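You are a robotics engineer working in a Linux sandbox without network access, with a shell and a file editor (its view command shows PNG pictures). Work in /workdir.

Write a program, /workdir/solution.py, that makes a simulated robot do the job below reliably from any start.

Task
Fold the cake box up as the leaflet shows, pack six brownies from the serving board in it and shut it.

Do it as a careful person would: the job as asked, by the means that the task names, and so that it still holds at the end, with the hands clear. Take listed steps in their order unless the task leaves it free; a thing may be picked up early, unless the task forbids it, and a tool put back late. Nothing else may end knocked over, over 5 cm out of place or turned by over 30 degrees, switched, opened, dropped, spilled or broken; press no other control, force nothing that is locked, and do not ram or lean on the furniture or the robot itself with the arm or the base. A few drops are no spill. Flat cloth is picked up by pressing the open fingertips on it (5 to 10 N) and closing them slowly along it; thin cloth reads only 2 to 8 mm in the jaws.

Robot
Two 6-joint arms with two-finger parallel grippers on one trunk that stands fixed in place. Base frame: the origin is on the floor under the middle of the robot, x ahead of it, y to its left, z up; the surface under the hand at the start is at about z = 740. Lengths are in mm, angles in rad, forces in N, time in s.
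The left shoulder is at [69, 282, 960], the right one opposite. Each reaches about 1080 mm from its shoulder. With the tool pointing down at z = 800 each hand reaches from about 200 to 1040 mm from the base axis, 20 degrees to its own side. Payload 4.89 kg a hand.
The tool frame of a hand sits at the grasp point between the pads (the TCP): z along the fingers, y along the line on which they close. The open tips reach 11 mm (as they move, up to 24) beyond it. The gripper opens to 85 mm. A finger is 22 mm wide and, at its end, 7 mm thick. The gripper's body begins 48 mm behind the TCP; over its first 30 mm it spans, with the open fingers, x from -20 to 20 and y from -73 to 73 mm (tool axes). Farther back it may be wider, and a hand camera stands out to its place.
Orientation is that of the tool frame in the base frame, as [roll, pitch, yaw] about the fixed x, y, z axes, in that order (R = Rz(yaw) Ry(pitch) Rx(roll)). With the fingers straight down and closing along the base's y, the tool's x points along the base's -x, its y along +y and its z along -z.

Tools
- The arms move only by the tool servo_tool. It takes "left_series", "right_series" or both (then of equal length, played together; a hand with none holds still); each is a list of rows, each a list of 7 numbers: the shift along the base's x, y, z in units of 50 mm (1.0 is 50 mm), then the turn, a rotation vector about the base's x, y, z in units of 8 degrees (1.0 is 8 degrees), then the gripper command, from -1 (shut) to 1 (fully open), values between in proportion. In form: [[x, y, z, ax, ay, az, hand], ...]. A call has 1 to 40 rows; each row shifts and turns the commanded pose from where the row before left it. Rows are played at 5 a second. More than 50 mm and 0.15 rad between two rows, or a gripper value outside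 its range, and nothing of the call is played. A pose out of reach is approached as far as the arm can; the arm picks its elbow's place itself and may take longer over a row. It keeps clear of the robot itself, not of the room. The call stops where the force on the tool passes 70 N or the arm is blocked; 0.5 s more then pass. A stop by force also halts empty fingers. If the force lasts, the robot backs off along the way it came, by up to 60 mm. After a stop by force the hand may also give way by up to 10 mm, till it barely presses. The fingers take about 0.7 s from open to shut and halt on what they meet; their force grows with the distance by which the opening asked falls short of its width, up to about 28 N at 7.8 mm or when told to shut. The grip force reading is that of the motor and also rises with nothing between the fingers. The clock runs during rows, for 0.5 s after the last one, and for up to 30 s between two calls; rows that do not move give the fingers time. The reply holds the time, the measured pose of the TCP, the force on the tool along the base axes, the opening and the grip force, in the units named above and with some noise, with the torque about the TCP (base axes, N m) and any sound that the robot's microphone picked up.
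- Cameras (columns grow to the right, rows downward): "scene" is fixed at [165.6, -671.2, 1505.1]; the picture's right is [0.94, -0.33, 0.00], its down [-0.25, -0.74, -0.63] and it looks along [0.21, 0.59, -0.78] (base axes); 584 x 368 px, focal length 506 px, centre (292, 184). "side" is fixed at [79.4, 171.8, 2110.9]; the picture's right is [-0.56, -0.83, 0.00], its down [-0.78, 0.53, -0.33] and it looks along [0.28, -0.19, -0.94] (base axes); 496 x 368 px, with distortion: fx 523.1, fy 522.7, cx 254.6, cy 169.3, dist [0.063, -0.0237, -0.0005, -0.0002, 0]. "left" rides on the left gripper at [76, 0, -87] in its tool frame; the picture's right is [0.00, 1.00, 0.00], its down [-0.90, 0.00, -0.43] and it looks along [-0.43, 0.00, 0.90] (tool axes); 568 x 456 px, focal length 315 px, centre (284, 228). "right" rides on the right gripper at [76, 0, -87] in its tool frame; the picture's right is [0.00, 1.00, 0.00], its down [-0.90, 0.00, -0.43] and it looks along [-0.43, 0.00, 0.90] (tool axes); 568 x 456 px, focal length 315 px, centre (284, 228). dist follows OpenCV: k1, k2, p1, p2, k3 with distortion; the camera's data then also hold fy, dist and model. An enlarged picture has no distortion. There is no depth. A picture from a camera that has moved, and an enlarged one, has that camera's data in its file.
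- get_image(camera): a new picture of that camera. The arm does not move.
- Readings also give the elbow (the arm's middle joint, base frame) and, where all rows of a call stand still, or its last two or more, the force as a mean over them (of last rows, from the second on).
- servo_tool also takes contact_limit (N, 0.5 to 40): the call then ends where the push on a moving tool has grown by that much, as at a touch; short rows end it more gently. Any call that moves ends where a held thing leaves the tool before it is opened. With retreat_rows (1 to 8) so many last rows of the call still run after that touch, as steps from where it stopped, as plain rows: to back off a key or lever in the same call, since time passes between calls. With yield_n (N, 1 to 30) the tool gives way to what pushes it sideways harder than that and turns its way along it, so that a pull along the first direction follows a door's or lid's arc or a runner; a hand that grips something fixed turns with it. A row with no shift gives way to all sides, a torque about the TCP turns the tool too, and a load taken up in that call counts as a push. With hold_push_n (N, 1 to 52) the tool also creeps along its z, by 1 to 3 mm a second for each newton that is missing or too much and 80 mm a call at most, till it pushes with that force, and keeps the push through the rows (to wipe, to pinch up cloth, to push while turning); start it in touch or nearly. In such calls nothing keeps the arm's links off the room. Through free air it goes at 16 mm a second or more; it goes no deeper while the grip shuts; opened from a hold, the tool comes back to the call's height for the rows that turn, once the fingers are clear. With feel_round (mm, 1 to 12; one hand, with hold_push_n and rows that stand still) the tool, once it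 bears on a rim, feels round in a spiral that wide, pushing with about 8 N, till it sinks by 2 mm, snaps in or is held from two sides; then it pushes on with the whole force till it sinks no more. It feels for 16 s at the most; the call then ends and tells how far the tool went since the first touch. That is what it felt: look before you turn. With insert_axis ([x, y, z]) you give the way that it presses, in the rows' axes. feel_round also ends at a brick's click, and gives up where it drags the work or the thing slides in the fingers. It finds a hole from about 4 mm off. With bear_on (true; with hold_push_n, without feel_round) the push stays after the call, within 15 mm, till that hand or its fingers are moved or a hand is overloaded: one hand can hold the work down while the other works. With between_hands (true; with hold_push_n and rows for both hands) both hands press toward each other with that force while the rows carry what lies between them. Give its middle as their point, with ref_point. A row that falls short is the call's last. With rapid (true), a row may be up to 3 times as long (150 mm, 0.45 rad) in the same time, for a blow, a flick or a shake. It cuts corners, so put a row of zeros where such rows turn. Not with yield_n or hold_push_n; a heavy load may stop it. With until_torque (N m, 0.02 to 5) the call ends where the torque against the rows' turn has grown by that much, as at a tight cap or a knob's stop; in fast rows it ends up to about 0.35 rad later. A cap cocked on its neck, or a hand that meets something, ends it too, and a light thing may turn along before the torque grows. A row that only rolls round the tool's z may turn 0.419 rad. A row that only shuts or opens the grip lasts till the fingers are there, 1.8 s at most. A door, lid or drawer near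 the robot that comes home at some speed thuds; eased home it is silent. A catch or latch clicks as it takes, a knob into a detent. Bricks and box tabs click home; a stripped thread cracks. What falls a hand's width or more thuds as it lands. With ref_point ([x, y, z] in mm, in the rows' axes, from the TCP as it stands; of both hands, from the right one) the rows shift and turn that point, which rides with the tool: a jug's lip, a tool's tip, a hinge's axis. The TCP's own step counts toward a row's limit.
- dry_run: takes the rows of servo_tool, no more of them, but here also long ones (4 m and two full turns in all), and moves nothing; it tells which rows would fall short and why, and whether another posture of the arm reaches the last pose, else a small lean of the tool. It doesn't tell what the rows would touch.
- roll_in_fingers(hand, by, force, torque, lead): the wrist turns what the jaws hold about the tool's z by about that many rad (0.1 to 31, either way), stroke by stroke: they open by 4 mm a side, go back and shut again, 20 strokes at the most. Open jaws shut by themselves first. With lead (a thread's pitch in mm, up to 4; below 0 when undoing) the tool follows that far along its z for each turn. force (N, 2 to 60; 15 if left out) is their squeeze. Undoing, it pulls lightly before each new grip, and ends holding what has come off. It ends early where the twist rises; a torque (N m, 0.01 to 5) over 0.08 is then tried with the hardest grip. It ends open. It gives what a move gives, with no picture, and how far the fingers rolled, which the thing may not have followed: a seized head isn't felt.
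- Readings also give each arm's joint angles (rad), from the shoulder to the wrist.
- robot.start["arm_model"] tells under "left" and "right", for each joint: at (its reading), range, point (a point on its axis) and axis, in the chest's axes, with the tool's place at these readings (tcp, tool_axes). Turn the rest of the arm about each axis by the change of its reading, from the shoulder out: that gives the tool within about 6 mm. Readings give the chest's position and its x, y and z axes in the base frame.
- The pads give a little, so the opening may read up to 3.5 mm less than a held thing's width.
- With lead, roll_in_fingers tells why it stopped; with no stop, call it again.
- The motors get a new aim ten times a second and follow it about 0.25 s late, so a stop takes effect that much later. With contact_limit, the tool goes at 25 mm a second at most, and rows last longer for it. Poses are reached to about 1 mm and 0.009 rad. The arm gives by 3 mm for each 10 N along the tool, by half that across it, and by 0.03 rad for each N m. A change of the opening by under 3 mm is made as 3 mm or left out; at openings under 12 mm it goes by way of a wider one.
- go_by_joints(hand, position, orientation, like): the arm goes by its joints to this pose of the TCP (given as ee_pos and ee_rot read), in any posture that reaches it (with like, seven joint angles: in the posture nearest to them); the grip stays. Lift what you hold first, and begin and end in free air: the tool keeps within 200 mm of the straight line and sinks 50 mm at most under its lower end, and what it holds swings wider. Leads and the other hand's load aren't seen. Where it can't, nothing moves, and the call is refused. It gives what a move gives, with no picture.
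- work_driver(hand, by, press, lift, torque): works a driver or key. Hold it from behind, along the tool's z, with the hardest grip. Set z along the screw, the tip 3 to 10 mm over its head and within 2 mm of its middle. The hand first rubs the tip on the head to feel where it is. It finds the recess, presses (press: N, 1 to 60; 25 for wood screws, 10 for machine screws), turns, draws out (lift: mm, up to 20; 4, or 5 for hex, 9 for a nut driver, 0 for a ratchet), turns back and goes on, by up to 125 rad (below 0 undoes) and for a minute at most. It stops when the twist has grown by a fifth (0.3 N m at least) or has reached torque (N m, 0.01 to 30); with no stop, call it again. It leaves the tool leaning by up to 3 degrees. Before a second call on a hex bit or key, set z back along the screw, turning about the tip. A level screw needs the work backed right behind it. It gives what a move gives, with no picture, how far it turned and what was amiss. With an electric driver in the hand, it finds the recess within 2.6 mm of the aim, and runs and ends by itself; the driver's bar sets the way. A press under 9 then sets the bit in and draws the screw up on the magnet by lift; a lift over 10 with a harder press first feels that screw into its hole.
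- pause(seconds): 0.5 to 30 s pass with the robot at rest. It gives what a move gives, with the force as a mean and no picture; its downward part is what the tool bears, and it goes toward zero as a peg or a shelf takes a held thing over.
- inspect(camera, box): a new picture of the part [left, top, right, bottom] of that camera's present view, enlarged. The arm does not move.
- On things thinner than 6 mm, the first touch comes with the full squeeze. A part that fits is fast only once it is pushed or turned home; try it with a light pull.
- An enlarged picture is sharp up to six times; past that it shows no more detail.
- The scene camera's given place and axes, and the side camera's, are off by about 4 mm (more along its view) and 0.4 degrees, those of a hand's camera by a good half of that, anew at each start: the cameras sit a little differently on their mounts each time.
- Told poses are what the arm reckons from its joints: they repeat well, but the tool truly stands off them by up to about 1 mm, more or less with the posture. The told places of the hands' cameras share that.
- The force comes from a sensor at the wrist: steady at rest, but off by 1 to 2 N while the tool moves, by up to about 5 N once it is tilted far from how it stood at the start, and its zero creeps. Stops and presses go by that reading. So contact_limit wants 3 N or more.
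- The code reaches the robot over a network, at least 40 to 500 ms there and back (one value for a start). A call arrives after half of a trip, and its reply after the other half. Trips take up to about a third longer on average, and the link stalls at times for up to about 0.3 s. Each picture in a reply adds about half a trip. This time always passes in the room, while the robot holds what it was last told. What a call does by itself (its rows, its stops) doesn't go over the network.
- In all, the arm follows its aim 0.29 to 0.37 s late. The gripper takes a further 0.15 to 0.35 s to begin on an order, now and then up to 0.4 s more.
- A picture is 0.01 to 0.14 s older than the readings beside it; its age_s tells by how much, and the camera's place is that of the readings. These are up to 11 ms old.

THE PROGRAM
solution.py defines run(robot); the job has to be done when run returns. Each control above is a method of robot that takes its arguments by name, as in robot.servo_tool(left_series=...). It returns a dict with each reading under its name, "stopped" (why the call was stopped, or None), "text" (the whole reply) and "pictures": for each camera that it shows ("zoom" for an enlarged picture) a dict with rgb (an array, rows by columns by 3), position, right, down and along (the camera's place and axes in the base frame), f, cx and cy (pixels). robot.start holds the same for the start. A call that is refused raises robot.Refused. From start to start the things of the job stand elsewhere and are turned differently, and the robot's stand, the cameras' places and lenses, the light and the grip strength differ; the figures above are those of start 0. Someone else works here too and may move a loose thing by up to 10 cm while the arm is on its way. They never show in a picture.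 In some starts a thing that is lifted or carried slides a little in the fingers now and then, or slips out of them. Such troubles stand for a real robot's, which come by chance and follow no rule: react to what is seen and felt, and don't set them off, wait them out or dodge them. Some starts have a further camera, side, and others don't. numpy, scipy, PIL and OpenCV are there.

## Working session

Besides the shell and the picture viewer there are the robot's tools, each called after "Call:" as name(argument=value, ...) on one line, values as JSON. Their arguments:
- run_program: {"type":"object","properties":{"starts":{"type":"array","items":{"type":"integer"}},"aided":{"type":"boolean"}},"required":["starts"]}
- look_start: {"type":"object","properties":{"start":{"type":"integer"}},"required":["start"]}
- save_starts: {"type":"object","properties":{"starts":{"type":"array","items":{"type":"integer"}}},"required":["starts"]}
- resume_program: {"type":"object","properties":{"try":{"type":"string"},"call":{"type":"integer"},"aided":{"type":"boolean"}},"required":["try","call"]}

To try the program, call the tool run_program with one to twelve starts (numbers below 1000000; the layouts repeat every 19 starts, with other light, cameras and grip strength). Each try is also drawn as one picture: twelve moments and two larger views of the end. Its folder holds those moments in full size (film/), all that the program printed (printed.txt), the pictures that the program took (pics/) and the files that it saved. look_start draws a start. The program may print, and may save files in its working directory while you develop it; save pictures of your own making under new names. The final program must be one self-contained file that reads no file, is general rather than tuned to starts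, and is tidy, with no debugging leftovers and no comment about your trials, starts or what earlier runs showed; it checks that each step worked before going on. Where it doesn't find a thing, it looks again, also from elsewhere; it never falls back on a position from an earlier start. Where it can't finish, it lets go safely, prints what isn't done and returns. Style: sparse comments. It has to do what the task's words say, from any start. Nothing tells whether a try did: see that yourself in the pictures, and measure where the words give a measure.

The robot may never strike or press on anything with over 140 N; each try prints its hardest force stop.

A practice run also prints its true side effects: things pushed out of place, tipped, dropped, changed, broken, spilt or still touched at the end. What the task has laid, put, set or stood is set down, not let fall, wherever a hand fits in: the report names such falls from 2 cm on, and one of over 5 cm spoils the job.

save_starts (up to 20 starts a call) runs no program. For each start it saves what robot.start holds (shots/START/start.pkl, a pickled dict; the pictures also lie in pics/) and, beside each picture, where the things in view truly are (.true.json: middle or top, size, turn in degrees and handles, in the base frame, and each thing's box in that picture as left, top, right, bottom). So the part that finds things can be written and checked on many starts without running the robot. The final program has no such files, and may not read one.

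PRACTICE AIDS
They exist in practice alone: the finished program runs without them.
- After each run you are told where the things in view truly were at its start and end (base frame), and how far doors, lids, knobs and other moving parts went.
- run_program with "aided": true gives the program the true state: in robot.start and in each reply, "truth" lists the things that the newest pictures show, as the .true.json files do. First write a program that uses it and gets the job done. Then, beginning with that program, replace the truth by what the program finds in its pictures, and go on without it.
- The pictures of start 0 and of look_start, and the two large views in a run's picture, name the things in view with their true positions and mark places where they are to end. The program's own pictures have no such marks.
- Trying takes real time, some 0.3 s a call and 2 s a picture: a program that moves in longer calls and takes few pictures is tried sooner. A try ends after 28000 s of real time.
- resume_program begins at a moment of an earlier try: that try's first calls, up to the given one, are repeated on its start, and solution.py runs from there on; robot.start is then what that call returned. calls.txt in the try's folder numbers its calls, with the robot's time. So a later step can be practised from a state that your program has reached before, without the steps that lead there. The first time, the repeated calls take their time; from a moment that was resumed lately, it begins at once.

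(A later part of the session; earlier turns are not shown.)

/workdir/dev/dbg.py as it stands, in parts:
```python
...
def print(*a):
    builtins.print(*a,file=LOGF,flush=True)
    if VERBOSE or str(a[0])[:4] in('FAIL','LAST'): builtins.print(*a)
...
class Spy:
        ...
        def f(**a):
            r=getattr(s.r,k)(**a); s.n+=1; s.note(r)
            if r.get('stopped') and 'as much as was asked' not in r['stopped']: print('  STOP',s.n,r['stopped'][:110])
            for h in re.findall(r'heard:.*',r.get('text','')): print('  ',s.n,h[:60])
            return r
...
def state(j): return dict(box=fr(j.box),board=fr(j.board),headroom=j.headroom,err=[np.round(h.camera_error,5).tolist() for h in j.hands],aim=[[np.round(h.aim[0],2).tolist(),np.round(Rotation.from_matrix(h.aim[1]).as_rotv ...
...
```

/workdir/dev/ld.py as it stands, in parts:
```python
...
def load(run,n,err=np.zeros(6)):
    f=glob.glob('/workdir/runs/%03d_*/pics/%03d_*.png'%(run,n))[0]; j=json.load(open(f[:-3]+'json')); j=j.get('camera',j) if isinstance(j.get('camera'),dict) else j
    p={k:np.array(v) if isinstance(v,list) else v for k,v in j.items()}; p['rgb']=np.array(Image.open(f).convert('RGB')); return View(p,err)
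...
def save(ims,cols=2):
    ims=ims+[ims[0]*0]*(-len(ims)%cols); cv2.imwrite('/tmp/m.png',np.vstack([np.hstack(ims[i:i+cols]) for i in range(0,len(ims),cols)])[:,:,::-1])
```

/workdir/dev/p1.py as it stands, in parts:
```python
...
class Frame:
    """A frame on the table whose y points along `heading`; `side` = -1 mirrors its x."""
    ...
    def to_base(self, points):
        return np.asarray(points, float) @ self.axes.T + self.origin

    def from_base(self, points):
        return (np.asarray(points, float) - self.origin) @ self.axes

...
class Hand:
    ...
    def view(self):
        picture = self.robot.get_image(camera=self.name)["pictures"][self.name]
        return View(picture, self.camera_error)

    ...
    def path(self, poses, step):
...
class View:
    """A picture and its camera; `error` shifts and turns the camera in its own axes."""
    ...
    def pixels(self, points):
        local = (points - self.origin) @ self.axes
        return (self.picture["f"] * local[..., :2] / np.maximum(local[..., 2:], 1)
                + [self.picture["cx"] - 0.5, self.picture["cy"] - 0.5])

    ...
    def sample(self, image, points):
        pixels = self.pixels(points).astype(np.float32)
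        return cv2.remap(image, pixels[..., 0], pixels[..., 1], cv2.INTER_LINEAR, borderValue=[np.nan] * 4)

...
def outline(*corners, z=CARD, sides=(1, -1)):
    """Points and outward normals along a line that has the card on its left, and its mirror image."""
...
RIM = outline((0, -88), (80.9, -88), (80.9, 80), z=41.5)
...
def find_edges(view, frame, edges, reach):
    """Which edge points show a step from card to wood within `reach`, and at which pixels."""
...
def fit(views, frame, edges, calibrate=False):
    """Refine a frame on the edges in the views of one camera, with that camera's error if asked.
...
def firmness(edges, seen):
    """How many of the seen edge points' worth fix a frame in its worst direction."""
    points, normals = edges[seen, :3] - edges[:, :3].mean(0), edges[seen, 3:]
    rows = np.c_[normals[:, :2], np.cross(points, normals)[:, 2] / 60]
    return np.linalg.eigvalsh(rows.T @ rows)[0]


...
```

```bash
cd /workdir/dev; cat dbg.py mk.py smoke.py x_tr.py x_roll.py x_pk.py ld.py; ls ../runs | tail -20
```

```text
# ---- harness
np.set_printoptions(precision=1,suppress=True,linewidth=220)
import builtins
LOGF=open('log.txt','w')
def print(*a):
    builtins.print(*a,file=LOGF,flush=True)
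    if VERBOSE or str(a[0])[:4] in('FAIL','LAST'): builtins.print(*a)
VERBOSE=False
SH={'left':'L','right':'R','side':'s','front':'f','back':'b','ear':'e','wall':'w','top':'top','inner':'in','lid':'lid','wing':'wg','flap':'flap'}
class Spy:
    def __init__(s,robot,n): s.r=robot; s.n=n; s.start=dict(robot.start); s.Refused=robot.Refused; s.T={}; s.now={}; s.br=[]; s.note(robot.start); s.maxf=0
    def note(s,r):
        t=r.get('truth')
        if t:
            s.now={o['name']:o for o in t}; s.T.update(s.now); s.br=[o for o in t if o['name']=='brownie']
        s.last=r; s.t=r.get('time',s.__dict__.get('t',0))
    def __getattr__(s,k):
        def f(**a):
            r=getattr(s.r,k)(**a); s.n+=1; s.note(r)
            if r.get('stopped') and 'as much as was asked' not in r['stopped']: print('  STOP',s.n,r['stopped'][:110])
            for h in re.findall(r'heard:.*',r.get('text','')): print('  ',s.n,h[:60])
            return r
        return f
    def angles(s): return ' '.join('%s=%.0f'%(''.join(SH[w] for w in k[9:].split()),v['now']) for k,v in sorted(s.now.items()) if 'now' in v and 'cake' in k and abs(v['now'])>.5)
    def err(s,F):
        b=s.T.get('cake box')
        if not b: return ''
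        c=np.array([*b['centre'][:2],740.]); d=F.from_base(c)[:2]+[0,86.6*(cos(b['tilt'])-1)]
        return '%s %.1f'%(d,wrap(b['yaw']+90-F.heading))
def after(cls,name,fn):
    old=getattr(cls,name)
    def new(self,*a,**k):
        r=old(self,*a,**k); fn(self,r,*a); return r
    setattr(cls,name,new)
after(Job,'locate',lambda j,r,h,e,y:print('  loc',j.robot.n,h.name[0],j.robot.err(j.box),'f%.0f'%firmness(e,find_edges(r,j.box,e,2)[0]),j.robot.angles()))
after(Job,'calibrate',lambda j,r,h,y:print('  cal',h.name[0],h.camera_error[:3],np.degrees(h.camera_error[3:])*10,j.robot.err(j.box)))
after(Job,'fold_panel',lambda j,r,*a:print('  panel',j.robot.n,r,j.robot.angles()))
after(Job,'fold_ear',lambda j,r,*a:print('  ear',j.robot.n,j.robot.angles()))
def fr(F): return (round(float(F.origin[0]),2),round(float(F.origin[1]),2),round(float(F.heading),2),int(F.side))
def state(j): return dict(box=fr(j.box),board=fr(j.board),headroom=j.headroom,err=[np.round(h.camera_error,5).tolist() for h in j.hands],aim=[[np.round(h.aim[0],2).tolist(),np.round(Rotation.from_matrix(h.aim[1]).as_rotvec(),5).tolist(),round(float(h.aim[2]),1)] for h in j.hands])
def run(robot):
    import traceback,json
    spy=Spy(robot,RESUME['call'] if RESUME else 0)
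    if RESUME: spy.start.update(spy.pause(seconds=0.5)); spy.start['arm_model']=RESUME['arm']
    j=Job(spy)
    if RESUME:
        j.box,j.board,j.headroom=Frame(*RESUME['box']),Frame(*RESUME['board']),RESUME['headroom']
        j.front,j.rear=j.hands if j.box.side>0 else j.hands[::-1]
        for h,e in zip(j.hands,RESUME['err']): h.camera_error=np.array(e)
        for h,a in zip(j.hands,RESUME['aim'] or []): h.aim=(np.array(a[0]),rotation(a[1]),a[2])
    S={}
    try:
        for k,(name,step) in enumerate(j.steps()):
            if FIRST<=k<=LAST:
                step(); print('LAST' if k==LAST else 'DONE',k,name,'call',spy.n,'t%.0f'%spy.t,spy.angles()); S[k+1]=dict(state(j),call=spy.n,arm=spy.start['arm_model'])
    except Exception as e:
        print('FAIL',repr(e),'call',spy.n,spy.angles(),[(f.name,f.lineno) for f in traceback.extract_tb(e.__traceback__) if f.name not in('new','run')])
    json.dump(S,open('state.json','w'))
"""mk.py last [run first] [extra.py]: build solution.py with harness"""
import sys,json,glob
a=sys.argv[1:]; at=[int(x[1:]) for x in a if x[0]=='@']; a=[x for x in a if x[0]!='@']; extra=[x for x in a if x.endswith('.py')]; a=[x for x in a if x not in extra]
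last=int(a[0]); R=None; first=0
if len(a)>1:
    d=glob.glob("/workdir/runs/%03d_start%s"%(int(a[1].split(":")[0]),(a[1].split(":")+["*"])[1]))[0]; first=int(a[2]); R=json.load(open(glob.glob(d+'/**/state.json',recursive=True)[0]))[a[2]]; print(d.split('/')[-1],'call',R['call'])
if at: R['call']=at[0]; R['aim']=None
src=''.join(open('/workdir/dev/'+f).read() for f in ['p1.py','p2.py','dbg.py']+extra)+'\nFIRST,LAST,RESUME=%r,%r,%r\n'%(first,last,R)
compile(src,'s','exec'); open('/workdir/solution.py','w').write(src)
"""run solution.py against a dummy robot that replays the start; catches typos early"""
import pickle,runpy,os,json,numpy as np
os.chdir('/tmp')
class R:
    class Refused(Exception): pass
    def __init__(s):
        s.start=pickle.load(open('/workdir/shots/0/start.pkl','rb')); s.n=0
        s.start['truth']=[dict(name='cake box',centre=[374,-56,742],yaw=175,tilt=0)]
    def __getattr__(s,k):
        def f(**a):
            s.n+=1
            if s.n>12: raise s.Refused('smoke end')
            return dict(s.start,stopped=None,text='')
        return f
runpy.run_path('/workdir/solution.py')['run'](R()); print('smoke ok')

def _tr(h,r,*a):
    import sys
    f=sys._getframe(2)
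    if f.f_code.co_name in TRACE:
        j=f.f_locals['self']; q=j.box.from_base(h.tip()); F=h.read('contact_force')@j.box.axes
        print('   ',h.robot.n,h.name[0],q,'w%.0f g%.0f'%(h.read('gripper_width'),h.read('grasp_force')),np.round(F),h.robot.angles())
after(Hand,'move',_tr)
TRACE=['roll_front','crease_front']
_e=Job.ear_is_out
def _eo(s,view,sg,end):
    corner = np.dstack([*np.mgrid[90:105:2, 102:121:2], np.zeros((8, 10))]) * (sg, end, 1)
    print('  earcheck',sg,end,'%.2f'%(view.sample(view.card_map(), s.box.to_base(corner)) > 0.6).mean())
    return _e(s,view,sg,end)
Job.ear_is_out=_eo
_h=Job.hold_and_locate
def _hl(s,hand,edges,*a):
    _h(s,hand,edges,*a)
    if len(a)==4 and a[3]<50:
        for sg in(1,-1): s.ear_is_out(s._view,sg,-1 if hand is s.rear else 1)
Job.hold_and_locate=_hl
after(Job,'locate',lambda j,r,*a:setattr(j,'_view',r))
_lf=Job.lies_flat
def _lf2(s,view,edges):
    print('  flat? %.2f'%find_edges(view, s.box, edges, 2)[0].mean()); return _lf(s,view,edges)
Job.lies_flat=_lf2
_n=Spy.note
def _note(s,r):
    old=s.__dict__.get('allb'); _n(s,r)
    b=s.now.get('cake box')
    if b and r.get('truth'):
        c=np.array(b['centre'][:2])
        if old is not None and np.linalg.norm(c-old)>12: print('  boxmove',s.n,old,c)
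        s.allb=c
    for line in r.get('text','').split('\n'):
        if 'someone' in line.lower() or 'slip' in line.lower(): print('  TEXT',s.n,line[:150])
Spy.note=_note
TRACE=[]
def pack(s):
    h=s.front
    def go(b,seq):
        F=Frame(b[0],b[1],s.box.heading+wrap(b[2]-s.box.heading,90),s.box.side)
        at=lambda z,o:F.pose([0,0,z],o)
        h.travel(at(60,52),100); h.move(at(13,52),step=8,rest=1); out=[]
        for o in seq:
            n=s.robot.n; h.move(at(13,o),rest=5 if o<44 else 3)
            if o<44:
                v=[[h.read('gripper_width'),h.read('grasp_force')]]
                for _ in range(2): h.force(); v.append([h.read('gripper_width'),h.read('grasp_force')])
                out.append('%g:w%.1f g%.1f'%(o,*np.mean(v,0)))
        h.move(at(13,52),rest=3); h.move(at(70,52)); print('LAST',' | '.join(out))
    go((671,-136,-132),[41,38,35,32,44,38,35,44,38,35,32,29,44,38,35,44,38,35,32,29,26,44,38,35,32])
    go((620,-187,-139),[34.5,52]*12)
Job.pack=pack
import sys,json,glob; sys.path.insert(0,'/workdir/dev')
from p1 import *
from PIL import Image
np.set_printoptions(precision=1,suppress=True,linewidth=200)
def load(run,n,err=np.zeros(6)):
    f=glob.glob('/workdir/runs/%03d_*/pics/%03d_*.png'%(run,n))[0]; j=json.load(open(f[:-3]+'json')); j=j.get('camera',j) if isinstance(j.get('camera'),dict) else j
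    p={k:np.array(v) if isinstance(v,list) else v for k,v in j.items()}; p['rgb']=np.array(Image.open(f).convert('RGB')); return View(p,err)
def draw(v,F,E,reach=3):
    im=cv2.resize(np.array(v.picture['rgb']),None,fx=1.3,fy=1.3); found,px=find_edges(v,F,E,reach)
    for p,f in zip(v.pixels(F.to_base(E[:,:3])),found): cv2.circle(im,tuple(((p+.5)*1.3).astype(int)),1,(0,255,0) if f else (255,0,0),-1)
    return im
def save(ims,cols=2):
    ims=ims+[ims[0]*0]*(-len(ims)%cols); cv2.imwrite('/tmp/m.png',np.vstack([np.hstack(ims[i:i+cols]) for i in range(0,len(ims),cols)])[:,:,::-1])
058_start8
059_start0
059_start8
059_start9
060_start0
061_start0
062_start9
063_start0
063_start1
063_start2
063_start3
063_start4
063_start5
064_start0
064_start1
064_start2
064_start3
065_start3
066_start3
067_start3
```

```bash
cd /workdir/dev; cat mont.py; ls ../runs/064_start3/pics | tail -40 | tr '\n' ' '; python mont.py /tmp/m.png 2 700 ../runs/064_start3/pics/471_left.png ../runs/064_start3/pics/474_right.png ../runs/064_start3/pics/111_right.png ../runs/064_start3/pics/120_right.png ../runs/064_start3/pics/130_left.png ../runs/064_start3/pics/144_left.png; cat ../runs/064_start3/log.txt | cut -c1-200 | tail -70
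```

```text
import sys,cv2,numpy as np,glob,os
# usage: mont.py out cols width files...
out=sys.argv[1]; cols=int(sys.argv[2]); W=int(sys.argv[3]); fs=sys.argv[4:]
ims=[]
for f in fs:
    im=cv2.imread(f); h=int(W*0.75); s=min(W/im.shape[1],h/im.shape[0])
    im=cv2.resize(im,None,fx=s,fy=s,interpolation=cv2.INTER_AREA if s<1 else cv2.INTER_CUBIC)
    c=np.zeros((h,W,3),np.uint8); c[:im.shape[0],:im.shape[1]]=im[:h,:W]
    cv2.putText(c,os.path.basename(f)[:-4],(3,14),0,0.5,(0,255,255),1); ims.append(c)
while len(ims)%cols: ims.append(ims[0]*0)
cv2.imwrite(out,np.vstack([np.hstack(ims[i:i+cols]) for i in range(0,len(ims),cols)]))
359_left.json 359_left.png 362_left.json 362_left.png 366_left.json 366_left.png 376_left.json 376_left.png 379_left.json 379_left.png 383_left.json 383_left.png 392_left.json 392_left.png 396_left.json 396_left.png 400_left.json 400_left.png 409_left.json 409_left.png 412_left.json 412_left.png 416_left.json 416_left.png 426_left.json 426_left.png 429_left.json 429_left.png 433_left.json 433_left.png 442_left.json 442_left.png 471_left.json 471_left.png 474_right.json 474_right.png 503_left.json 503_left.png 507_right.json 507_right.png   earcheck 1 -1 0.25
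  earcheck -1 -1 1.00
  ear 105 Lbe=81 Ls=80 Rbe=83 Rfe=81 Rs=89
  ear 110 Lbe=81 Lfe=81 Ls=85 Rbe=83 Rs=89
  loc 112 l [1.4 1.2] 0.1 f34 Lbe=81 Lfe=81 Ls=85 Rbe=83 Rfe=81 Rs=89
  earcheck 1 -1 0.00
  earcheck -1 -1 0.00
DONE 2 the ears call 112 t318 Lbe=81 Lfe=81 Ls=85 Rbe=83 Rfe=81 Rs=89
    116 l [  -0.4 -188.2    1.5] w0 g23 [1. 0. 1.] inw=-1 Lbe=81 Ls=85 Rbe=83 Rs=89 wtop=10
    117 l [   0.3 -113.9   23. ] w0 g22 [ 1. -4.  2.] fw=4 inw=9 Lbe=81 Lfe=87 Rbe=83 Rfe=87 wtop=131
    118 l [   1.  -188.3   69.3] w0 g23 [1. 0. 0.] fw=1 inw=2 Lbe=81 Ls=85 Rbe=83 Rs=89 wtop=67
    119 l [   1.8 -133.    11.4] w64 g0 [1. 0. 1.] fw=1 inw=2 Lbe=81 Lfe=82 Rbe=83 Rfe=81 wtop=67
    120 l [   1.8 -125.2   11.4] w3 g26 [1. 4. 0.] fw=4 inw=6 Lbe=81 Lfe=82 Rbe=83 Rfe=81 wtop=80
    121 l [   1.3 -101.4   44.1] w3 g27 [ 3. -2. -6.] bw=1 fw=60 inw=1 Lbe=81 Lfe=84 Rbe=83 Rfe=85 wtop=58
    122 l [   1.3 -113.6   38.6] w3 g27 [ 1.  6. -6.] bw=2 fw=41 inw=4 Lbe=81 Lfe=82 Rbe=83 Rfe=81 wtop=58
    123 l [   1.4 -115.7   38.8] w50 g0 [ 1. -0.  0.] bw=1 fw=28 inw=2 Lbe=81 Lfe=81 Rbe=83 Rfe=81 wtop=60
    124 l [   1.4 -111.6   99.5] w64 g0 [ 1.  0. -0.] bw=1 fw=28 inw=2 Lbe=80 Ls=84 Rbe=83 Rs=86 wtop=60
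    125 l [   1.5 -137.2   83. ] w84 g0 [-0.  2.  2.] bw=1 fw=28 inw=2 Lbe=80 Ls=84 Rbe=83 Rs=86 wtop=60
    126 l [  1.3 -59.8  57.9] w85 g4 [ 1. -3.  0.] bw=1 fw=86 inw=1 Lbe=80 Lfe=91 Rbe=83 Rfe=89 wtop=60
  STOP 127 stopped in row 9 (left hand): the held thing left the tool; the commanded pose is now the measured one
    128 l [  0.5 -71.1  36.1] w39 g2 [ 2. -1.  1.] bw=1 fw=89 inw=4 Lbe=80 Lfe=99 Rbe=83 Rfe=99 wtop=76
    129 l [  0.4 -72.2  32.3] w32 g1 [ 0. -2.  6.] bw=1 fw=91 inw=8 Lbe=80 Lfe=100 Rbe=83 Rfe=100 wtop=86
  STOP 130 stopped in row 3 (left hand): the held thing left the tool; the commanded pose is now the measured one
    131 l [ -0.4 -73.1  26.5] w28 g2 [ 1. -1.  9.] bw=1 fw=91 inw=17 Lbe=80 Lfe=94 Rbe=83 Rfe=94 wtop=99
    132 l [ -0.7 -74.   14. ] w32 g2 [-0.  2.  4.] bw=1 fw=91 inw=45 Lbe=80 Lfe=91 Rbe=83 Rfe=91 wtop=99
    133 l [ -0.7 -78.1  13.3] w33 g10 [3. 5. 6.] bw=1 fw=91 inw=55 Lbe=80 Lfe=90 Rbe=83 Rfe=90 wtop=98
    134 l [ -0.7 -79.9  14. ] w29 g14 [2. 6. 7.] bw=1 fw=90 inw=72 Lbe=80 Lfe=90 Rbe=83 Rfe=90 wtop=87
    135 l [ -0.7 -83.6  15. ] w23 g8 [0. 3. 5.] bw=1 fw=90 inw=96 Lbe=80 Lfe=90 Rbe=83 Rfe=90 wtop=73
    136 l [ -0.7 -86.6  15.3] w17 g8 [0. 1. 4.] bw=1 fw=90 inw=102 Lbe=80 Lfe=90 Rbe=83 Rfe=90 wtop=78
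   137 heard: click, click
    137 l [ -0.7 -86.5  15. ] w16 g19 [3. 8. 5.] bw=1 fw=91 inw=101 Lbe=80 Lfe=90 Rbe=83 Rfe=90 wtop=80
    138 l [ -1.3 -83.   18.6] w28 g0 [0. 0. 0.] bw=1 fw=89 inw=97 Lbe=80 Lfe=90 Rbe=83 Rfe=90 wtop=82
    139 l [ -0.8 -82.5  69.8] w29 g0 [0. 0. 0.] bw=1 fw=89 inw=97 Lbe=80 Lfe=90 Rbe=83 Rfe=90 wtop=82
    140 l [ -0.9 -81.1  70.1] w0 g26 [ 1. -0. -0.] bw=1 fw=89 inw=97 Lbe=80 Lfe=90 Rbe=83 Rfe=90 wtop=82
    141 l [ -2.  -81.2  42.3] w0 g22 [ 0. -0.  3.] bw=1 fw=89 inw=92 Lbe=80 Lfe=90 Rbe=83 Rfe=90 wtop=87
    142 l [  1.1 -81.   88.7] w0 g26 [ 1. -0.  0.] bw=1 fw=89 inw=92 Lbe=80 Ls=89 Rbe=83 Rs=90 wtop=87
DONE 3 the front wall call 143 t412 fw=89 inw=92 Lbe=80 Rbe=83 Rfe=90 Rs=90 wtop=87
  loc 150 l [0.7 1. ] 0.2 f29 Lbe=80 Ls=89 lid=1 Rbe=83 Rs=90
  earcheck 1 -1 0.00
  earcheck -1 -1 0.00
  boxmove 153 [645. 103.] [583.  44.]
  boxmove 155 [583.  44.] [634.  93.]
  boxmove 157 [634.  93.] [646. 104.]
DONE 4 the back wall call 159 t460 bw=29 Lbe=81 lid=-1 Rbe=83 wtop=88
  loc 166 r [-1.   0.1] 0.2 f42 bw=29 Lbe=81 Rbe=83 Rlidwg=1 Rs=89
  panel 175 True bw=29 Lbe=81 Llidwg=94 Rbe=83 Rlidwg=1 Rs=89
  panel 184 True bw=29 Lbe=81 Llidwg=94 Rbe=83 Rlidwg=93 Rs=89
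  panel 193 True bw=29 Lbe=81 Llidwg=94 lidflap=47 Rbe=83 Rlidwg=93 Rs=89
DONE 5 the lid's wings and flap call 196 t569 bw=29 Lbe=81 Ls=89 lid=-1 Rbe=83 Rlidwg=93 Rs=89 wtop=88
  loc 198 l [1.6 1. ] -0.1 f30 fw=89 inw=91 Lbe=81 Lfe=90 Ls=89 Rfe=90 Rs=89 wtop=88
  loc 214 l [1.5 0.7] -0.1 f27 fw=89 inw=91 Lbe=81 Lfe=90 Ls=89 Rfe=90 Rs=89 wtop=88
  loc 227 l [1.3 0.8] -0.1 f28 fw=89 inw=91 Lbe=81 Lfe=90 Ls=89 Rfe=90 Rs=89 wtop=88
  loc 240 l [1.5 0.7] -0.2 f30 fw=89 inw=91 Lbe=81 Lfe=90 Ls=89 Rfe=90 Rs=89 wtop=88
  STOP 247 stopped in row 6 (left hand): the held thing left the tool; the commanded pose is now the measured one
  loc 253 l [1.7 0.9] -0.1 f28 fw=89 inw=91 Lbe=81 Lfe=90 Ls=89 Rfe=90 Rs=89 wtop=88
  loc 266 l [1.5 0.8] -0.2 f29 fw=89 inw=91 Lbe=81 Lfe=90 Ls=89 Rfe=90 Rs=89 wtop=88
  loc 279 l [1.4 0.8] -0.1 f30 fw=89 inw=91 Lbe=81 Lfe=90 Ls=89 Rfe=90 Rs=89 wtop=88
  loc 295 l [1.7 0.7] -0.1 f30 fw=89 inw=91 Lbe=81 Lfe=90 Ls=89 Rfe=90 Rs=89 wtop=88
  loc 311 l [1.4 0.8] -0.1 f29 fw=89 inw=91 Lbe=81 Lfe=90 Ls=89 Rfe=90 Rs=89 wtop=88
  loc 327 l [1.7 1. ] -0.2 f29 fw=89 inw=91 Lbe=81 Lfe=90 Ls=89 Rfe=90 Rs=89 wtop=88
  loc 343 l [1.8 0.7] -0.1 f30 fw=89 inw=91 Lbe=81 Lfe=90 Ls=89 Rfe=90 Rs=89 wtop=88
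  loc 359 l [1.6 1. ] -0.1 f27 fw=89 inw=91 Lbe=81 Lfe=90 Ls=89 Rfe=90 Rs=89 wtop=88
  loc 375 l [1.6 0.9] -0.2 f30 fw=89 inw=91 Lbe=81 Lfe=90 Ls=89 Rfe=90 Rs=89 wtop=88
  loc 391 l [1.7 0.8] -0.1 f28 fw=89 inw=91 Lbe=81 Lfe=90 Ls=89 Rfe=90 Rs=89 wtop=88
DONE 6 packing call 391 t917 fw=89 inw=91 Lbe=81 Lfe=90 Ls=89 Rfe=90 Rs=89 wtop=88
  loc 418 l [ -2.4 -12.8] -0.6 f22 bw=87 inw=85 Llidwg=92 Ls=89 lid=94 lidflap=85 Rlidwg=92 wtop=94
  flat? 0.00
  loc 449 l [  3.4 -14.6] -0.6 f12 bw=87 Lbe=89 Llidwg=92 Ls=90 lid=95 Rlidwg=92 Rs=90 wtop=95
  flat? 0.00
FAIL Stuck('the box could not be held by its front wall') call 458 fw=89 inw=85 Lfe=90 Llidwg=92 lid=95 lidflap=82 Rfe=90 wtop=95 [('shut', 1011), ('tuck_in', 976)]
```

View /tmp/m.png

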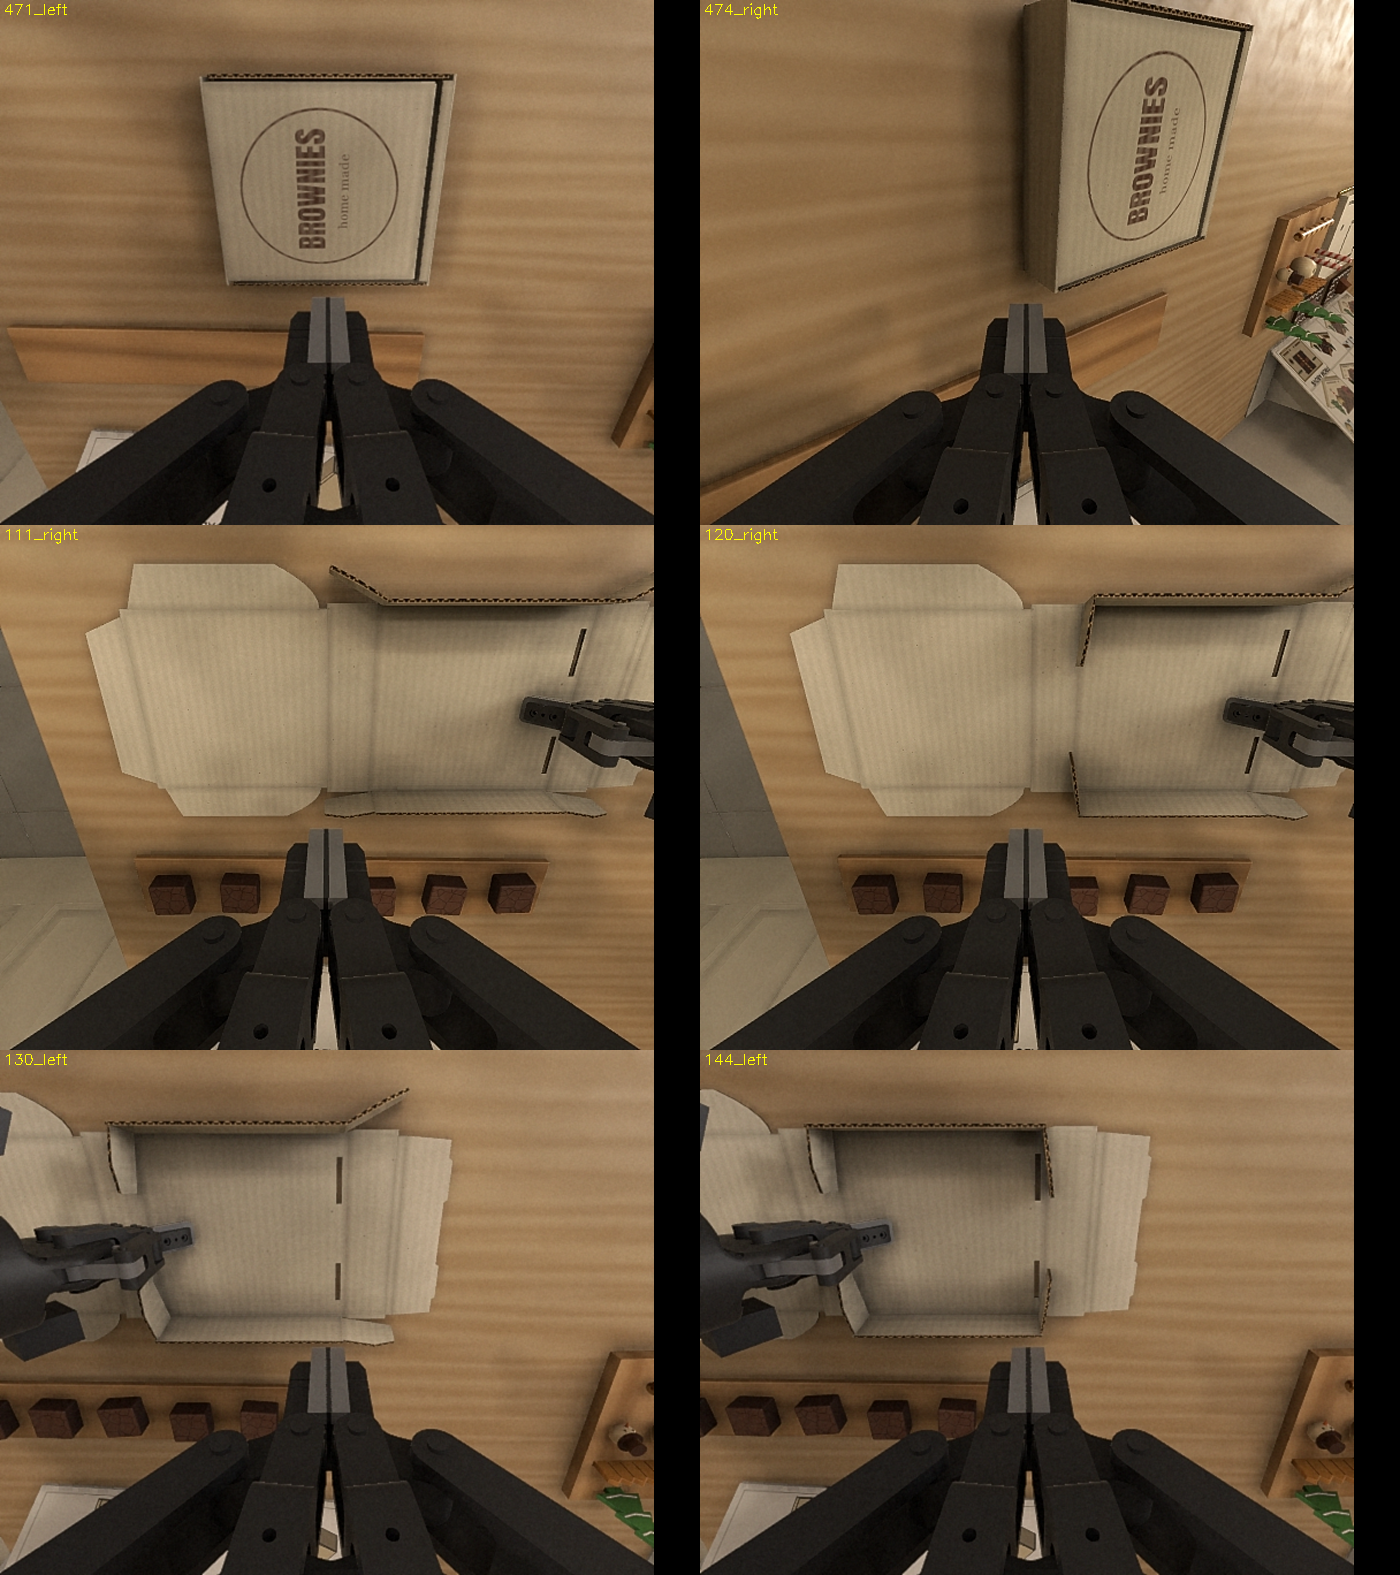

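```bash
cd /workdir/dev; cat > t4.py <<'E'
from ld import *
import os
def loadf(f,err=np.zeros(6)):
    j=json.load(open(f[:-3]+'json')); j=j.get('camera',j) if isinstance(j.get('camera'),dict) else j
    p={k:np.array(v) if isinstance(v,list) else v for k,v in j.items()}; p['rgb']=np.array(Image.open(f).convert('RGB')); return View(p,err)
if __name__=='__main__':
  for d in sorted(glob.glob('/workdir/runs/06[34]_start*')):
    S=json.load(open(glob.glob(d+'/**/state.json',recursive=True)[0]))
    print(d[-11:],list(S), [l.split()[1]+l.split()[2] for l in open(glob.glob(d+'/**/log.txt',recursive=True)[0]) if l.startswith('  loc')][:16])
    print(' '.join(os.path.basename(f)[:-4] for f in sorted(glob.glob(d+'/pics/*.png')))[:900])
E
python t4.py; cat ../runs/064_start3/calls.txt | sed -n 80,115p | cut -c1-150
```

```text
80 222.6 s servo_tool
81 224.8 s servo_tool
82 226.8 s servo_tool
83 231.3 s servo_tool
84 231.4 s get_image
85 234.1 s servo_tool
86 240.3 s servo_tool
87 243.4 s servo_tool
88 246.0 s servo_tool
89 252.2 s servo_tool
90 255.4 s servo_tool
91 257.6 s servo_tool
92 257.7 s get_image
93 260.1 s servo_tool
94 264.1 s servo_tool
95 266.5 s servo_tool
96 270.2 s servo_tool
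97 272.3 s servo_tool
98 274.3 s servo_tool
99 278.9 s servo_tool
100 278.9 s get_image
101 281.6 s servo_tool
102 287.8 s servo_tool
103 290.9 s servo_tool
104 292.9 s servo_tool
105 296.9 s servo_tool
106 299.9 s servo_tool
107 306.1 s servo_tool
108 309.2 s servo_tool
109 311.2 s servo_tool
110 315.4 s servo_tool
111 317.8 s servo_tool
112 317.9 s get_image
113 322.1 s servo_tool
114 324.0 s servo_tool
115 332.8 s servo_toolTraceback (most recent call last):
  File "/workdir/dev/t4.py", line 8, in <module>
    S=json.load(open(glob.glob(d+'/**/state.json',recursive=True)[0]))
                     ~~~~~~~~~~~~~~~~~~~~~~~~~~~~~~~~~~~~~~~~~~~~^^^
IndexError: list index out of range
```

```bash
cd /workdir/dev; sed -i 's/06\[34\]_start/064_start/' t4.py; python t4.py; ls ../runs/064_start0 ../runs/064_start0/pics | head -30; cat ../runs/064_start3/pics/111_right.json
```

```text
/064_start0 ['1', '2', '3', '4', '5', '6', '7'] ['5r', '12l', '23l', '40l', '44l', '52l', '59l', '76l', '84r', '92r', '100l', '112l', '149l', '165r', '197l', '213l']
000_left 000_right 000_scene 000_side 006_right 009_right 011_right 015_left 018_left 020_left 030_left 054_left 060_left 071_left 079_left 101_left 111_right 121_right 130_left 144_left 187_left 205_right 240_left 243_left 248_left 257_left 261_left 271_left 275_left 284_left 289_left 298_left 302_left 312_left 316_left 326_left 354_left 358_right 387_left 390_right
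/064_start1 ['1', '2', '3', '4', '5', '6', '7', '8'] ['5l', '12r', '23r', '32r', '49r', '53l', '61l', '68r', '85r', '93l', '101l', '109r', '121r', '157r', '173l', '205r']
000_left 000_right 000_scene 000_side 007_left 009_left 012_left 016_right 018_right 021_right 031_right 044_right 068_right 074_left 084_left 092_right 113_right 123_left 132_left 142_right 156_right 197_right 215_left 250_right 253_right 257_right 267_right 271_right 280_right 284_right 294_right 298_right 308_right 312_right 321_right 326_left 335_left 364_right 367_left
/064_start2 ['1', '2', '3', '4', '5', '6', '7'] ['5r', '12l', '25l', '42l', '46l', '54l', '61l', '78l', '86r', '94r', '102l', '114l', '159l', '175r', '207l', '223l']
000_left 000_right 000_scene 000_side 006_right 009_right 011_right 015_left 018_left 020_left 023_left 032_left 056_left 062_left 073_left 082_left 103_left 113_right 122_right 132_left 146_left 197_left 215_right 250_left 253_left 257_left 267_left 271_left 280_left 285_left 294_left 298_left 308_left 312_left 321_left 325_left 335_left 364_left 367_right 397_left 400_right 429_left 433_right
/064_start3 ['1', '2', '3', '4', '5', '6', '7'] ['5r', '12l', '23l', '40l', '44l', '52l', '59l', '76l', '84r', '92r', '100l', '112l', '150l', '166r', '198l', '214l']
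000_left 000_right 000_scene 000_side 007_right 009_right 012_right 016_left 018_left 021_left 030_left 054_left 060_left 070_left 079_left 101_left 111_right 120_right 130_left 144_left 187_left 205_right 240_left 243_left 248_left 257_left 261_left 271_left 275_left 285_left 289_left 298_left 303_left 312_left 316_left 326_left 329_left 333_left 342_left 346_left 350_left 359_left 362_left 366_left 376_left 379_left 383_left 392_left 396_left 400_left 409_left 412_left 416_left 426_left 429_left 433_left 442_left 471_left 474_right 503_left 507_right
../runs/064_start0:
calls.txt
film
film.png
log.txt
pics
printed.txt
solution.py
state.json

../runs/064_start0/pics:
000_left.json
000_left.png
000_right.json
000_right.png
000_scene.json
000_scene.png
000_side.json
000_side.png
006_right.json
006_right.png
009_right.json
009_right.png
011_right.json
011_right.png
015_left.json
015_left.png
018_left.json
018_left.png
020_left.json
{"position": [500.0, 67.1, 1060.1], "right": [0.7229, 0.6909, 0.008], "down": [0.6203, -0.654, 0.4332], "along": [0.3046, -0.3082, -0.9013], "f": 315.0, "cx": 284.0, "cy": 228.0, "age_s": 0.051}
```

```bash
cd /workdir/dev; cat > t5.py <<'E'
from t4 import *
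def ear(view,box,s,end):
    along,across=np.mgrid[12:31:2,-9:13:0.5]
    pts=np.dstack([s*(81-along),end*(84+0.15*along+across),np.full(along.shape,39.)])
    L=view.sample(view.light,box.to_base(pts))
    k=8
    ridge=np.minimum(L[:,:-2*k],L[:,2*k:])-L[:,k:-k]
    return np.median(ridge.max(1)), np.median(np.median(L,1)-L.min(1))
SHUT=outline((80.9,-80),(80.9,88.1),(0,88.1),z=41.5)
P={0:(111,121,130,144,354,358),1:(113,123,132,142,364,367),2:(113,122,132,146,364,367),3:(111,120,130,144,471,474)}
for st,ns in P.items():
    d='/workdir/runs/064_start%d'%st; S=json.load(open(d+'/state.json'))
    for i,n in enumerate(ns):
        s_=S['3'] if i<4 else S['7']; box=Frame(*s_['box'])
        f=glob.glob(d+'/pics/%03d_*.png'%n)[0]; v=loadf(f,np.array(s_['err'][0 if 'left' in f else 1]))
        if i<4:
            end=1 if i<2 else -1
            print(st,n,'folded' if i%2 else 'out   ',[np.round(ear(v,box,s,end),2).tolist() for s in (1,-1)])
        elif i==4:
            fr,_,seen=fit([v],box,SHUT); keep=fr
            print('   shut',box.from_base(fr.origin),fr.heading-box.heading,firmness(SHUT,seen),find_edges(v,fr,RIM[RIM[:,4]<-.5],2)[0].mean())
        else: print('   rear',find_edges(v,keep,RIM[RIM[:,4]<-.5],2)[0].mean(),find_edges(v,keep,RIM[RIM[:,4]<-.5],3)[0].mean(),find_edges(v,keep,RIM[RIM[:,4]<-.5],4)[0].mean())
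E
python t5.py
```

```text
0 111 out    [[0.07000000029802322, 0.07999999821186066], [0.07000000029802322, 0.07000000029802322]]
0 121 folded [[0.4000000059604645, 0.47999998927116394], [0.1899999976158142, 0.33000001311302185]]
0 130 out    [[0.05000000074505806, 0.46000000834465027], [0.05000000074505806, 0.14000000059604645]]
0 144 folded [[-0.029999999329447746, 0.9200000166893005], [-0.07000000029802322, 0.7599999904632568]]
   shut [-3.2  1.   0. ] 0.01983157634572308 29.36413091669774 0.5
   rear 0.0 0.025 0.025
1 113 out    [[0.05000000074505806, 0.12999999523162842], [0.0, 0.05000000074505806]]
1 123 folded [[0.09000000357627869, 0.09000000357627869], [0.07000000029802322, 0.09000000357627869]]
1 132 out    [[0.05999999865889549, 0.09000000357627869], [0.019999999552965164, 0.1899999976158142]]
1 142 folded [[0.0, 0.8100000023841858], [0.03999999910593033, 0.10999999940395355]]
   shut [-3.6 -1.1  0. ] 0.63026214320859 27.680753131394777 0.5
   rear 0.825 1.0 1.0
2 113 out    [[0.07000000029802322, 0.10000000149011612], [0.07000000029802322, 0.09000000357627869]]
2 122 folded [[0.1599999964237213, 0.3199999928474426], [0.18000000715255737, 0.4699999988079071]]
2 132 out    [[0.009999999776482582, 0.2800000011920929], [0.05999999865889549, 0.12999999523162842]]
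2 146 folded [[-0.05000000074505806, 1.1699999570846558], [0.009999999776482582, 0.4000000059604645]]
   shut [3.  1.1 0. ] 0.1562621795691257 27.64462650265221 0.0
   rear 0.0 0.0 0.0
3 111 out    [[0.09000000357627869, 0.10000000149011612], [0.07000000029802322, 0.07999999821186066]]
3 120 folded [[0.4300000071525574, 0.5799999833106995], [0.15000000596046448, 0.25]]
3 130 out    [[0.05000000074505806, 0.46000000834465027], [0.07000000029802322, 0.14000000059604645]]
3 144 folded [[-0.05999999865889549, 1.399999976158142], [0.029999999329447746, 0.25]]
   shut [ 2.6 -0.9  0. ] 0.3810490023344073 28.20220734070181 0.35
   rear 0.1 0.225 0.225
```

```bash
cd /workdir/dev; cat > t6.py <<'E'
from t4 import *
SHUT=outline((80.9,-80),(80.9,88.1),(0,88.1),z=41.5)
P={0:(111,121,130,144,354,358),1:(113,123,132,142,364,367),2:(113,122,132,146,364,367),3:(111,120,130,144,471,474)}
ims=[]
def crop(v,F,pts,c,half=60,fx=3,cols=None):
    im=cv2.resize(np.array(v.picture['rgb']),None,fx=fx,fy=fx,interpolation=cv2.INTER_CUBIC)
    for k,p in enumerate(v.pixels(F.to_base(pts))): cv2.circle(im,tuple(((p+.5)*fx).astype(int)),1,(0,255,0) if cols is None or cols[k] else (255,0,0),-1)
    c=((v.pixels(F.to_base(c))+.5)*fx).astype(int); im=cv2.copyMakeBorder(im,*[half*fx]*4,0)
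    return im[c[1]:c[1]+2*half*fx,c[0]:c[0]+2*half*fx]
for st,ns in P.items():
    d='/workdir/runs/064_start%d'%st; S=json.load(open(d+'/state.json'))
    for i,n in enumerate(ns):
        s_=S['3'] if i<4 else S['7']; box=Frame(*s_['box'])
        f=glob.glob(d+'/pics/%03d_*.png'%n)[0]; v=loadf(f,np.array(s_['err'][0 if 'left' in f else 1]))
        if i in(1,3):
            end=1 if i<2 else -1
            ims.append(crop(v,box,[(s*(81-a),end*(84+.15*a),39) for s in(1,-1) for a in range(12,31,4)],[0,end*84,39],90,2))
        elif i>=4:
            if i==4: keep,_,seen=fit([v],box,SHUT)
            E=np.r_[SHUT,RIM[RIM[:,4]<-.5]]
            ims.append(crop(v,keep,E[:,:3],[0,0 if i==4 else -40,39],90,2,find_edges(v,keep,E,2)[0]))
save(ims,4)
E
python t6.py
```

```text
(no output)
```

View /tmp/m.png

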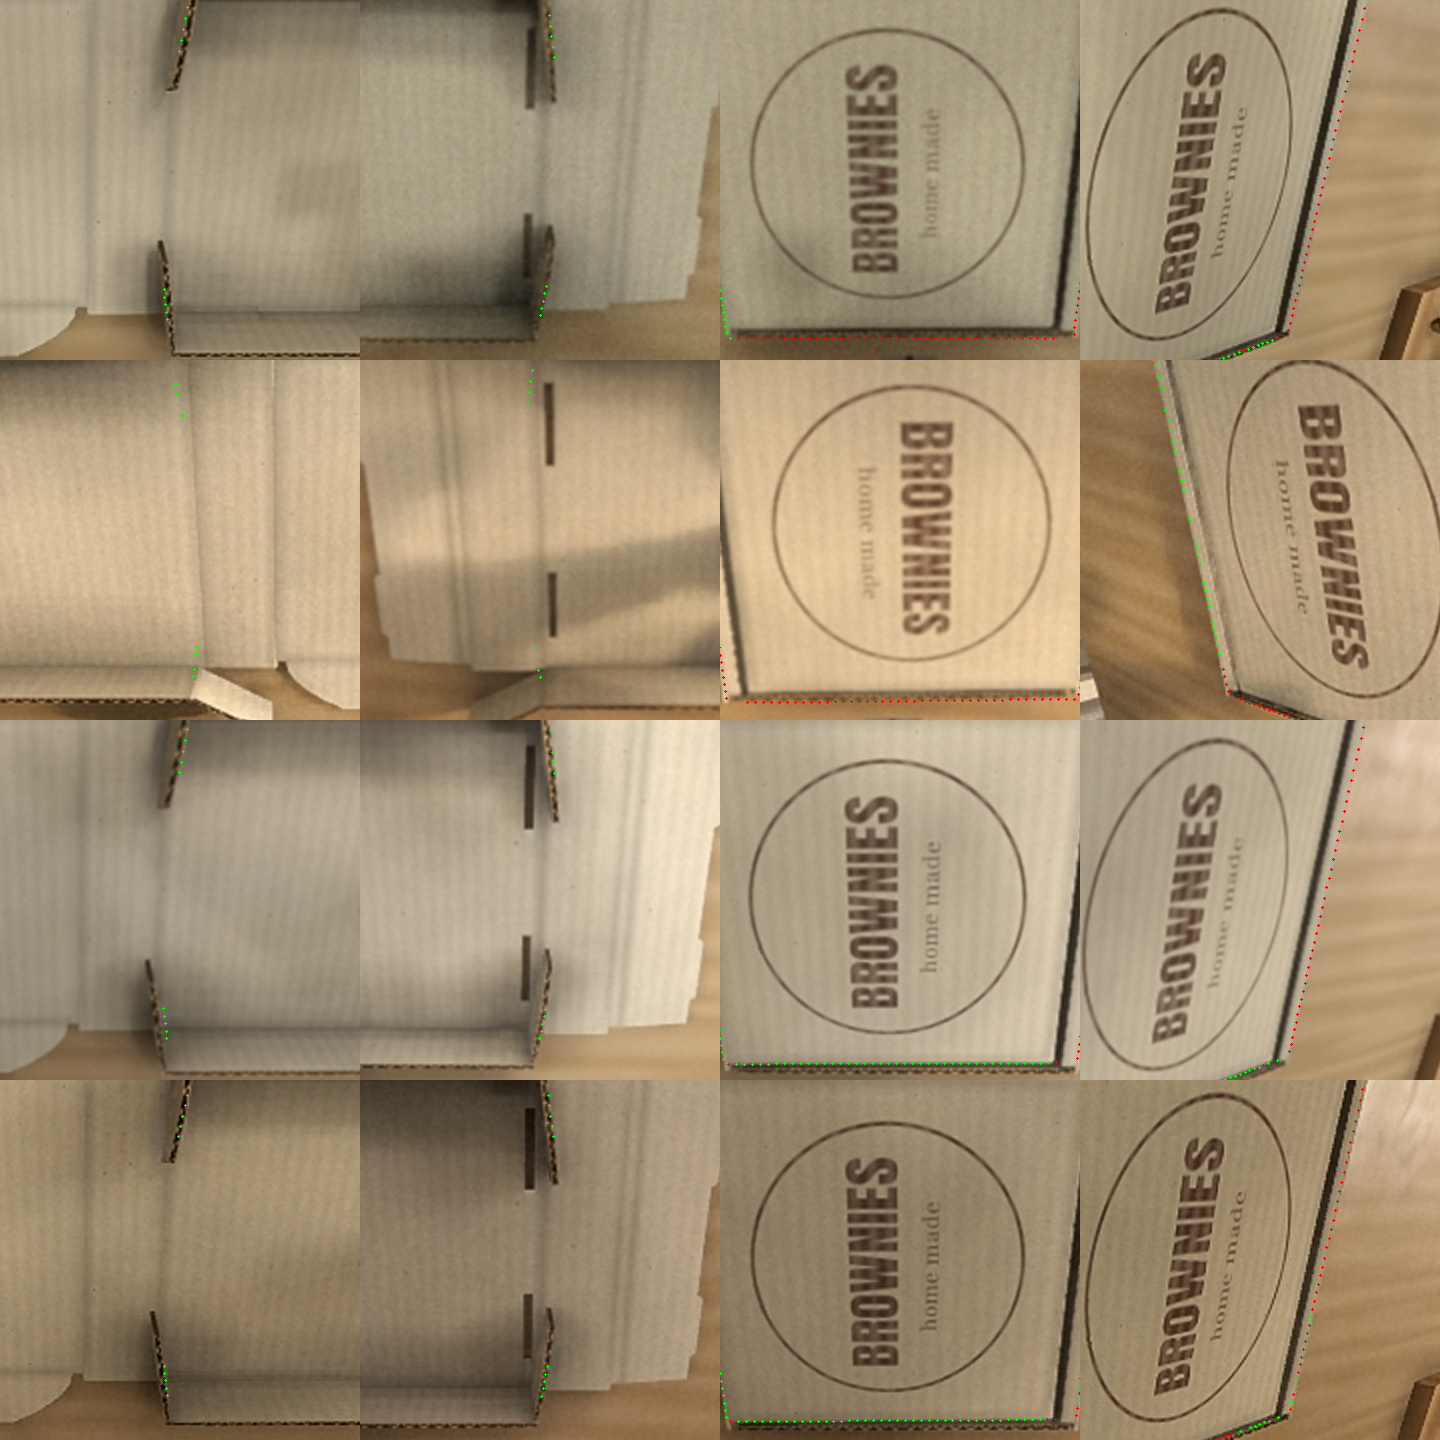

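```bash
cd /workdir/dev; cat > t5.py <<'E'
from t4 import *
def flutes(view,box,s,end):
    across,along=np.mgrid[-7:10:1,6:31:1]
    pts=np.dstack([s*(81-along),end*(84+0.15*along+across),np.full(along.shape,39.)])
    L=np.log(view.sample(view.rgb,box.to_base(pts)).sum(2))
    d=np.abs(L[:,6:]+L[:,:-6]-2*L[:,3:-3])
    m=np.median(d,1)
    return round(float(m.max()),3), round(float(np.median(m)),3)
def lid_end(view,box,shift=0):
    y,x=np.mgrid[-92:-65:1,-70:71:4]
    P=np.median(np.log(view.sample(view.rgb,box.to_base(np.dstack([x,y+shift,np.full(x.shape,43.)])))),1)
    return round(float(np.nanmax(np.abs(P[3:]-P[:-3]))),3)
P={0:(111,121,130,144,354,358),1:(123,132,142,156,364,367),2:(113,122,132,146,364,367),3:(111,120,130,144,471,474)}
for st,ns in P.items():
    d='/workdir/runs/064_start%d'%st; S=json.load(open(d+'/state.json'))
    for i,n in enumerate(ns):
        s_=S['3'] if i<4 else S['7']; box=Frame(*s_['box'])
        f=glob.glob(d+'/pics/%03d_*.png'%n)[0]; v=loadf(f,np.array(s_['err'][0 if 'left' in f else 1]))
        if i<4:
            end=1 if i<2 else -1
            print(st,n,'folded' if i%2 else 'out   ',[flutes(v,box,s,end) for s in (1,-1)])
        elif i==5: print('   rear',[lid_end(v,box,k) for k in (-5,0,5,10,20,25,30,40,60,80)])
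E
python t5.py
```

```text
0 111 out    [(0.053, 0.042), (0.215, 0.053)]
0 121 folded [(1.156, 0.043), (1.399, 0.072)]
0 130 out    [(0.151, 0.022), (0.131, 0.072)]
0 144 folded [(0.476, 0.058), (0.263, 0.076)]
   rear [1.362, 1.393, 1.393, 1.393, 1.393, 0.067, 0.064, 0.042, 0.056, 0.216]
1 123 out    [(0.043, 0.036), (0.121, 0.045)]
1 132 folded [(0.524, 0.059), (0.516, 0.073)]
1 142 out    [(0.171, 0.028), (0.284, 0.086)]
1 156 folded [(0.471, 0.073), (0.274, 0.069)]
   rear [0.544, 0.544, 0.318, 0.318, 0.097, 0.048, 0.048, 0.052, 0.057, 0.279]
2 113 out    [(0.042, 0.023), (0.059, 0.039)]
2 122 folded [(1.141, 0.04), (0.733, 0.057)]
2 132 out    [(0.033, 0.018), (0.092, 0.041)]
2 146 folded [(0.52, 0.026), (0.55, 0.051)]
   rear [0.843, 0.96, 0.96, 0.96, 0.96, 0.111, 0.041, 0.034, 0.051, 0.289]
3 111 out    [(0.045, 0.035), (0.102, 0.069)]
3 120 folded [(2.26, 0.042), (1.926, 0.084)]
3 130 out    [(0.095, 0.029), (0.104, 0.057)]
3 144 folded [(0.924, 0.076), (1.021, 0.073)]
   rear [1.321, 1.373, 1.373, 1.373, 0.748, 0.058, 0.058, 0.058, 0.054, 0.541]
```

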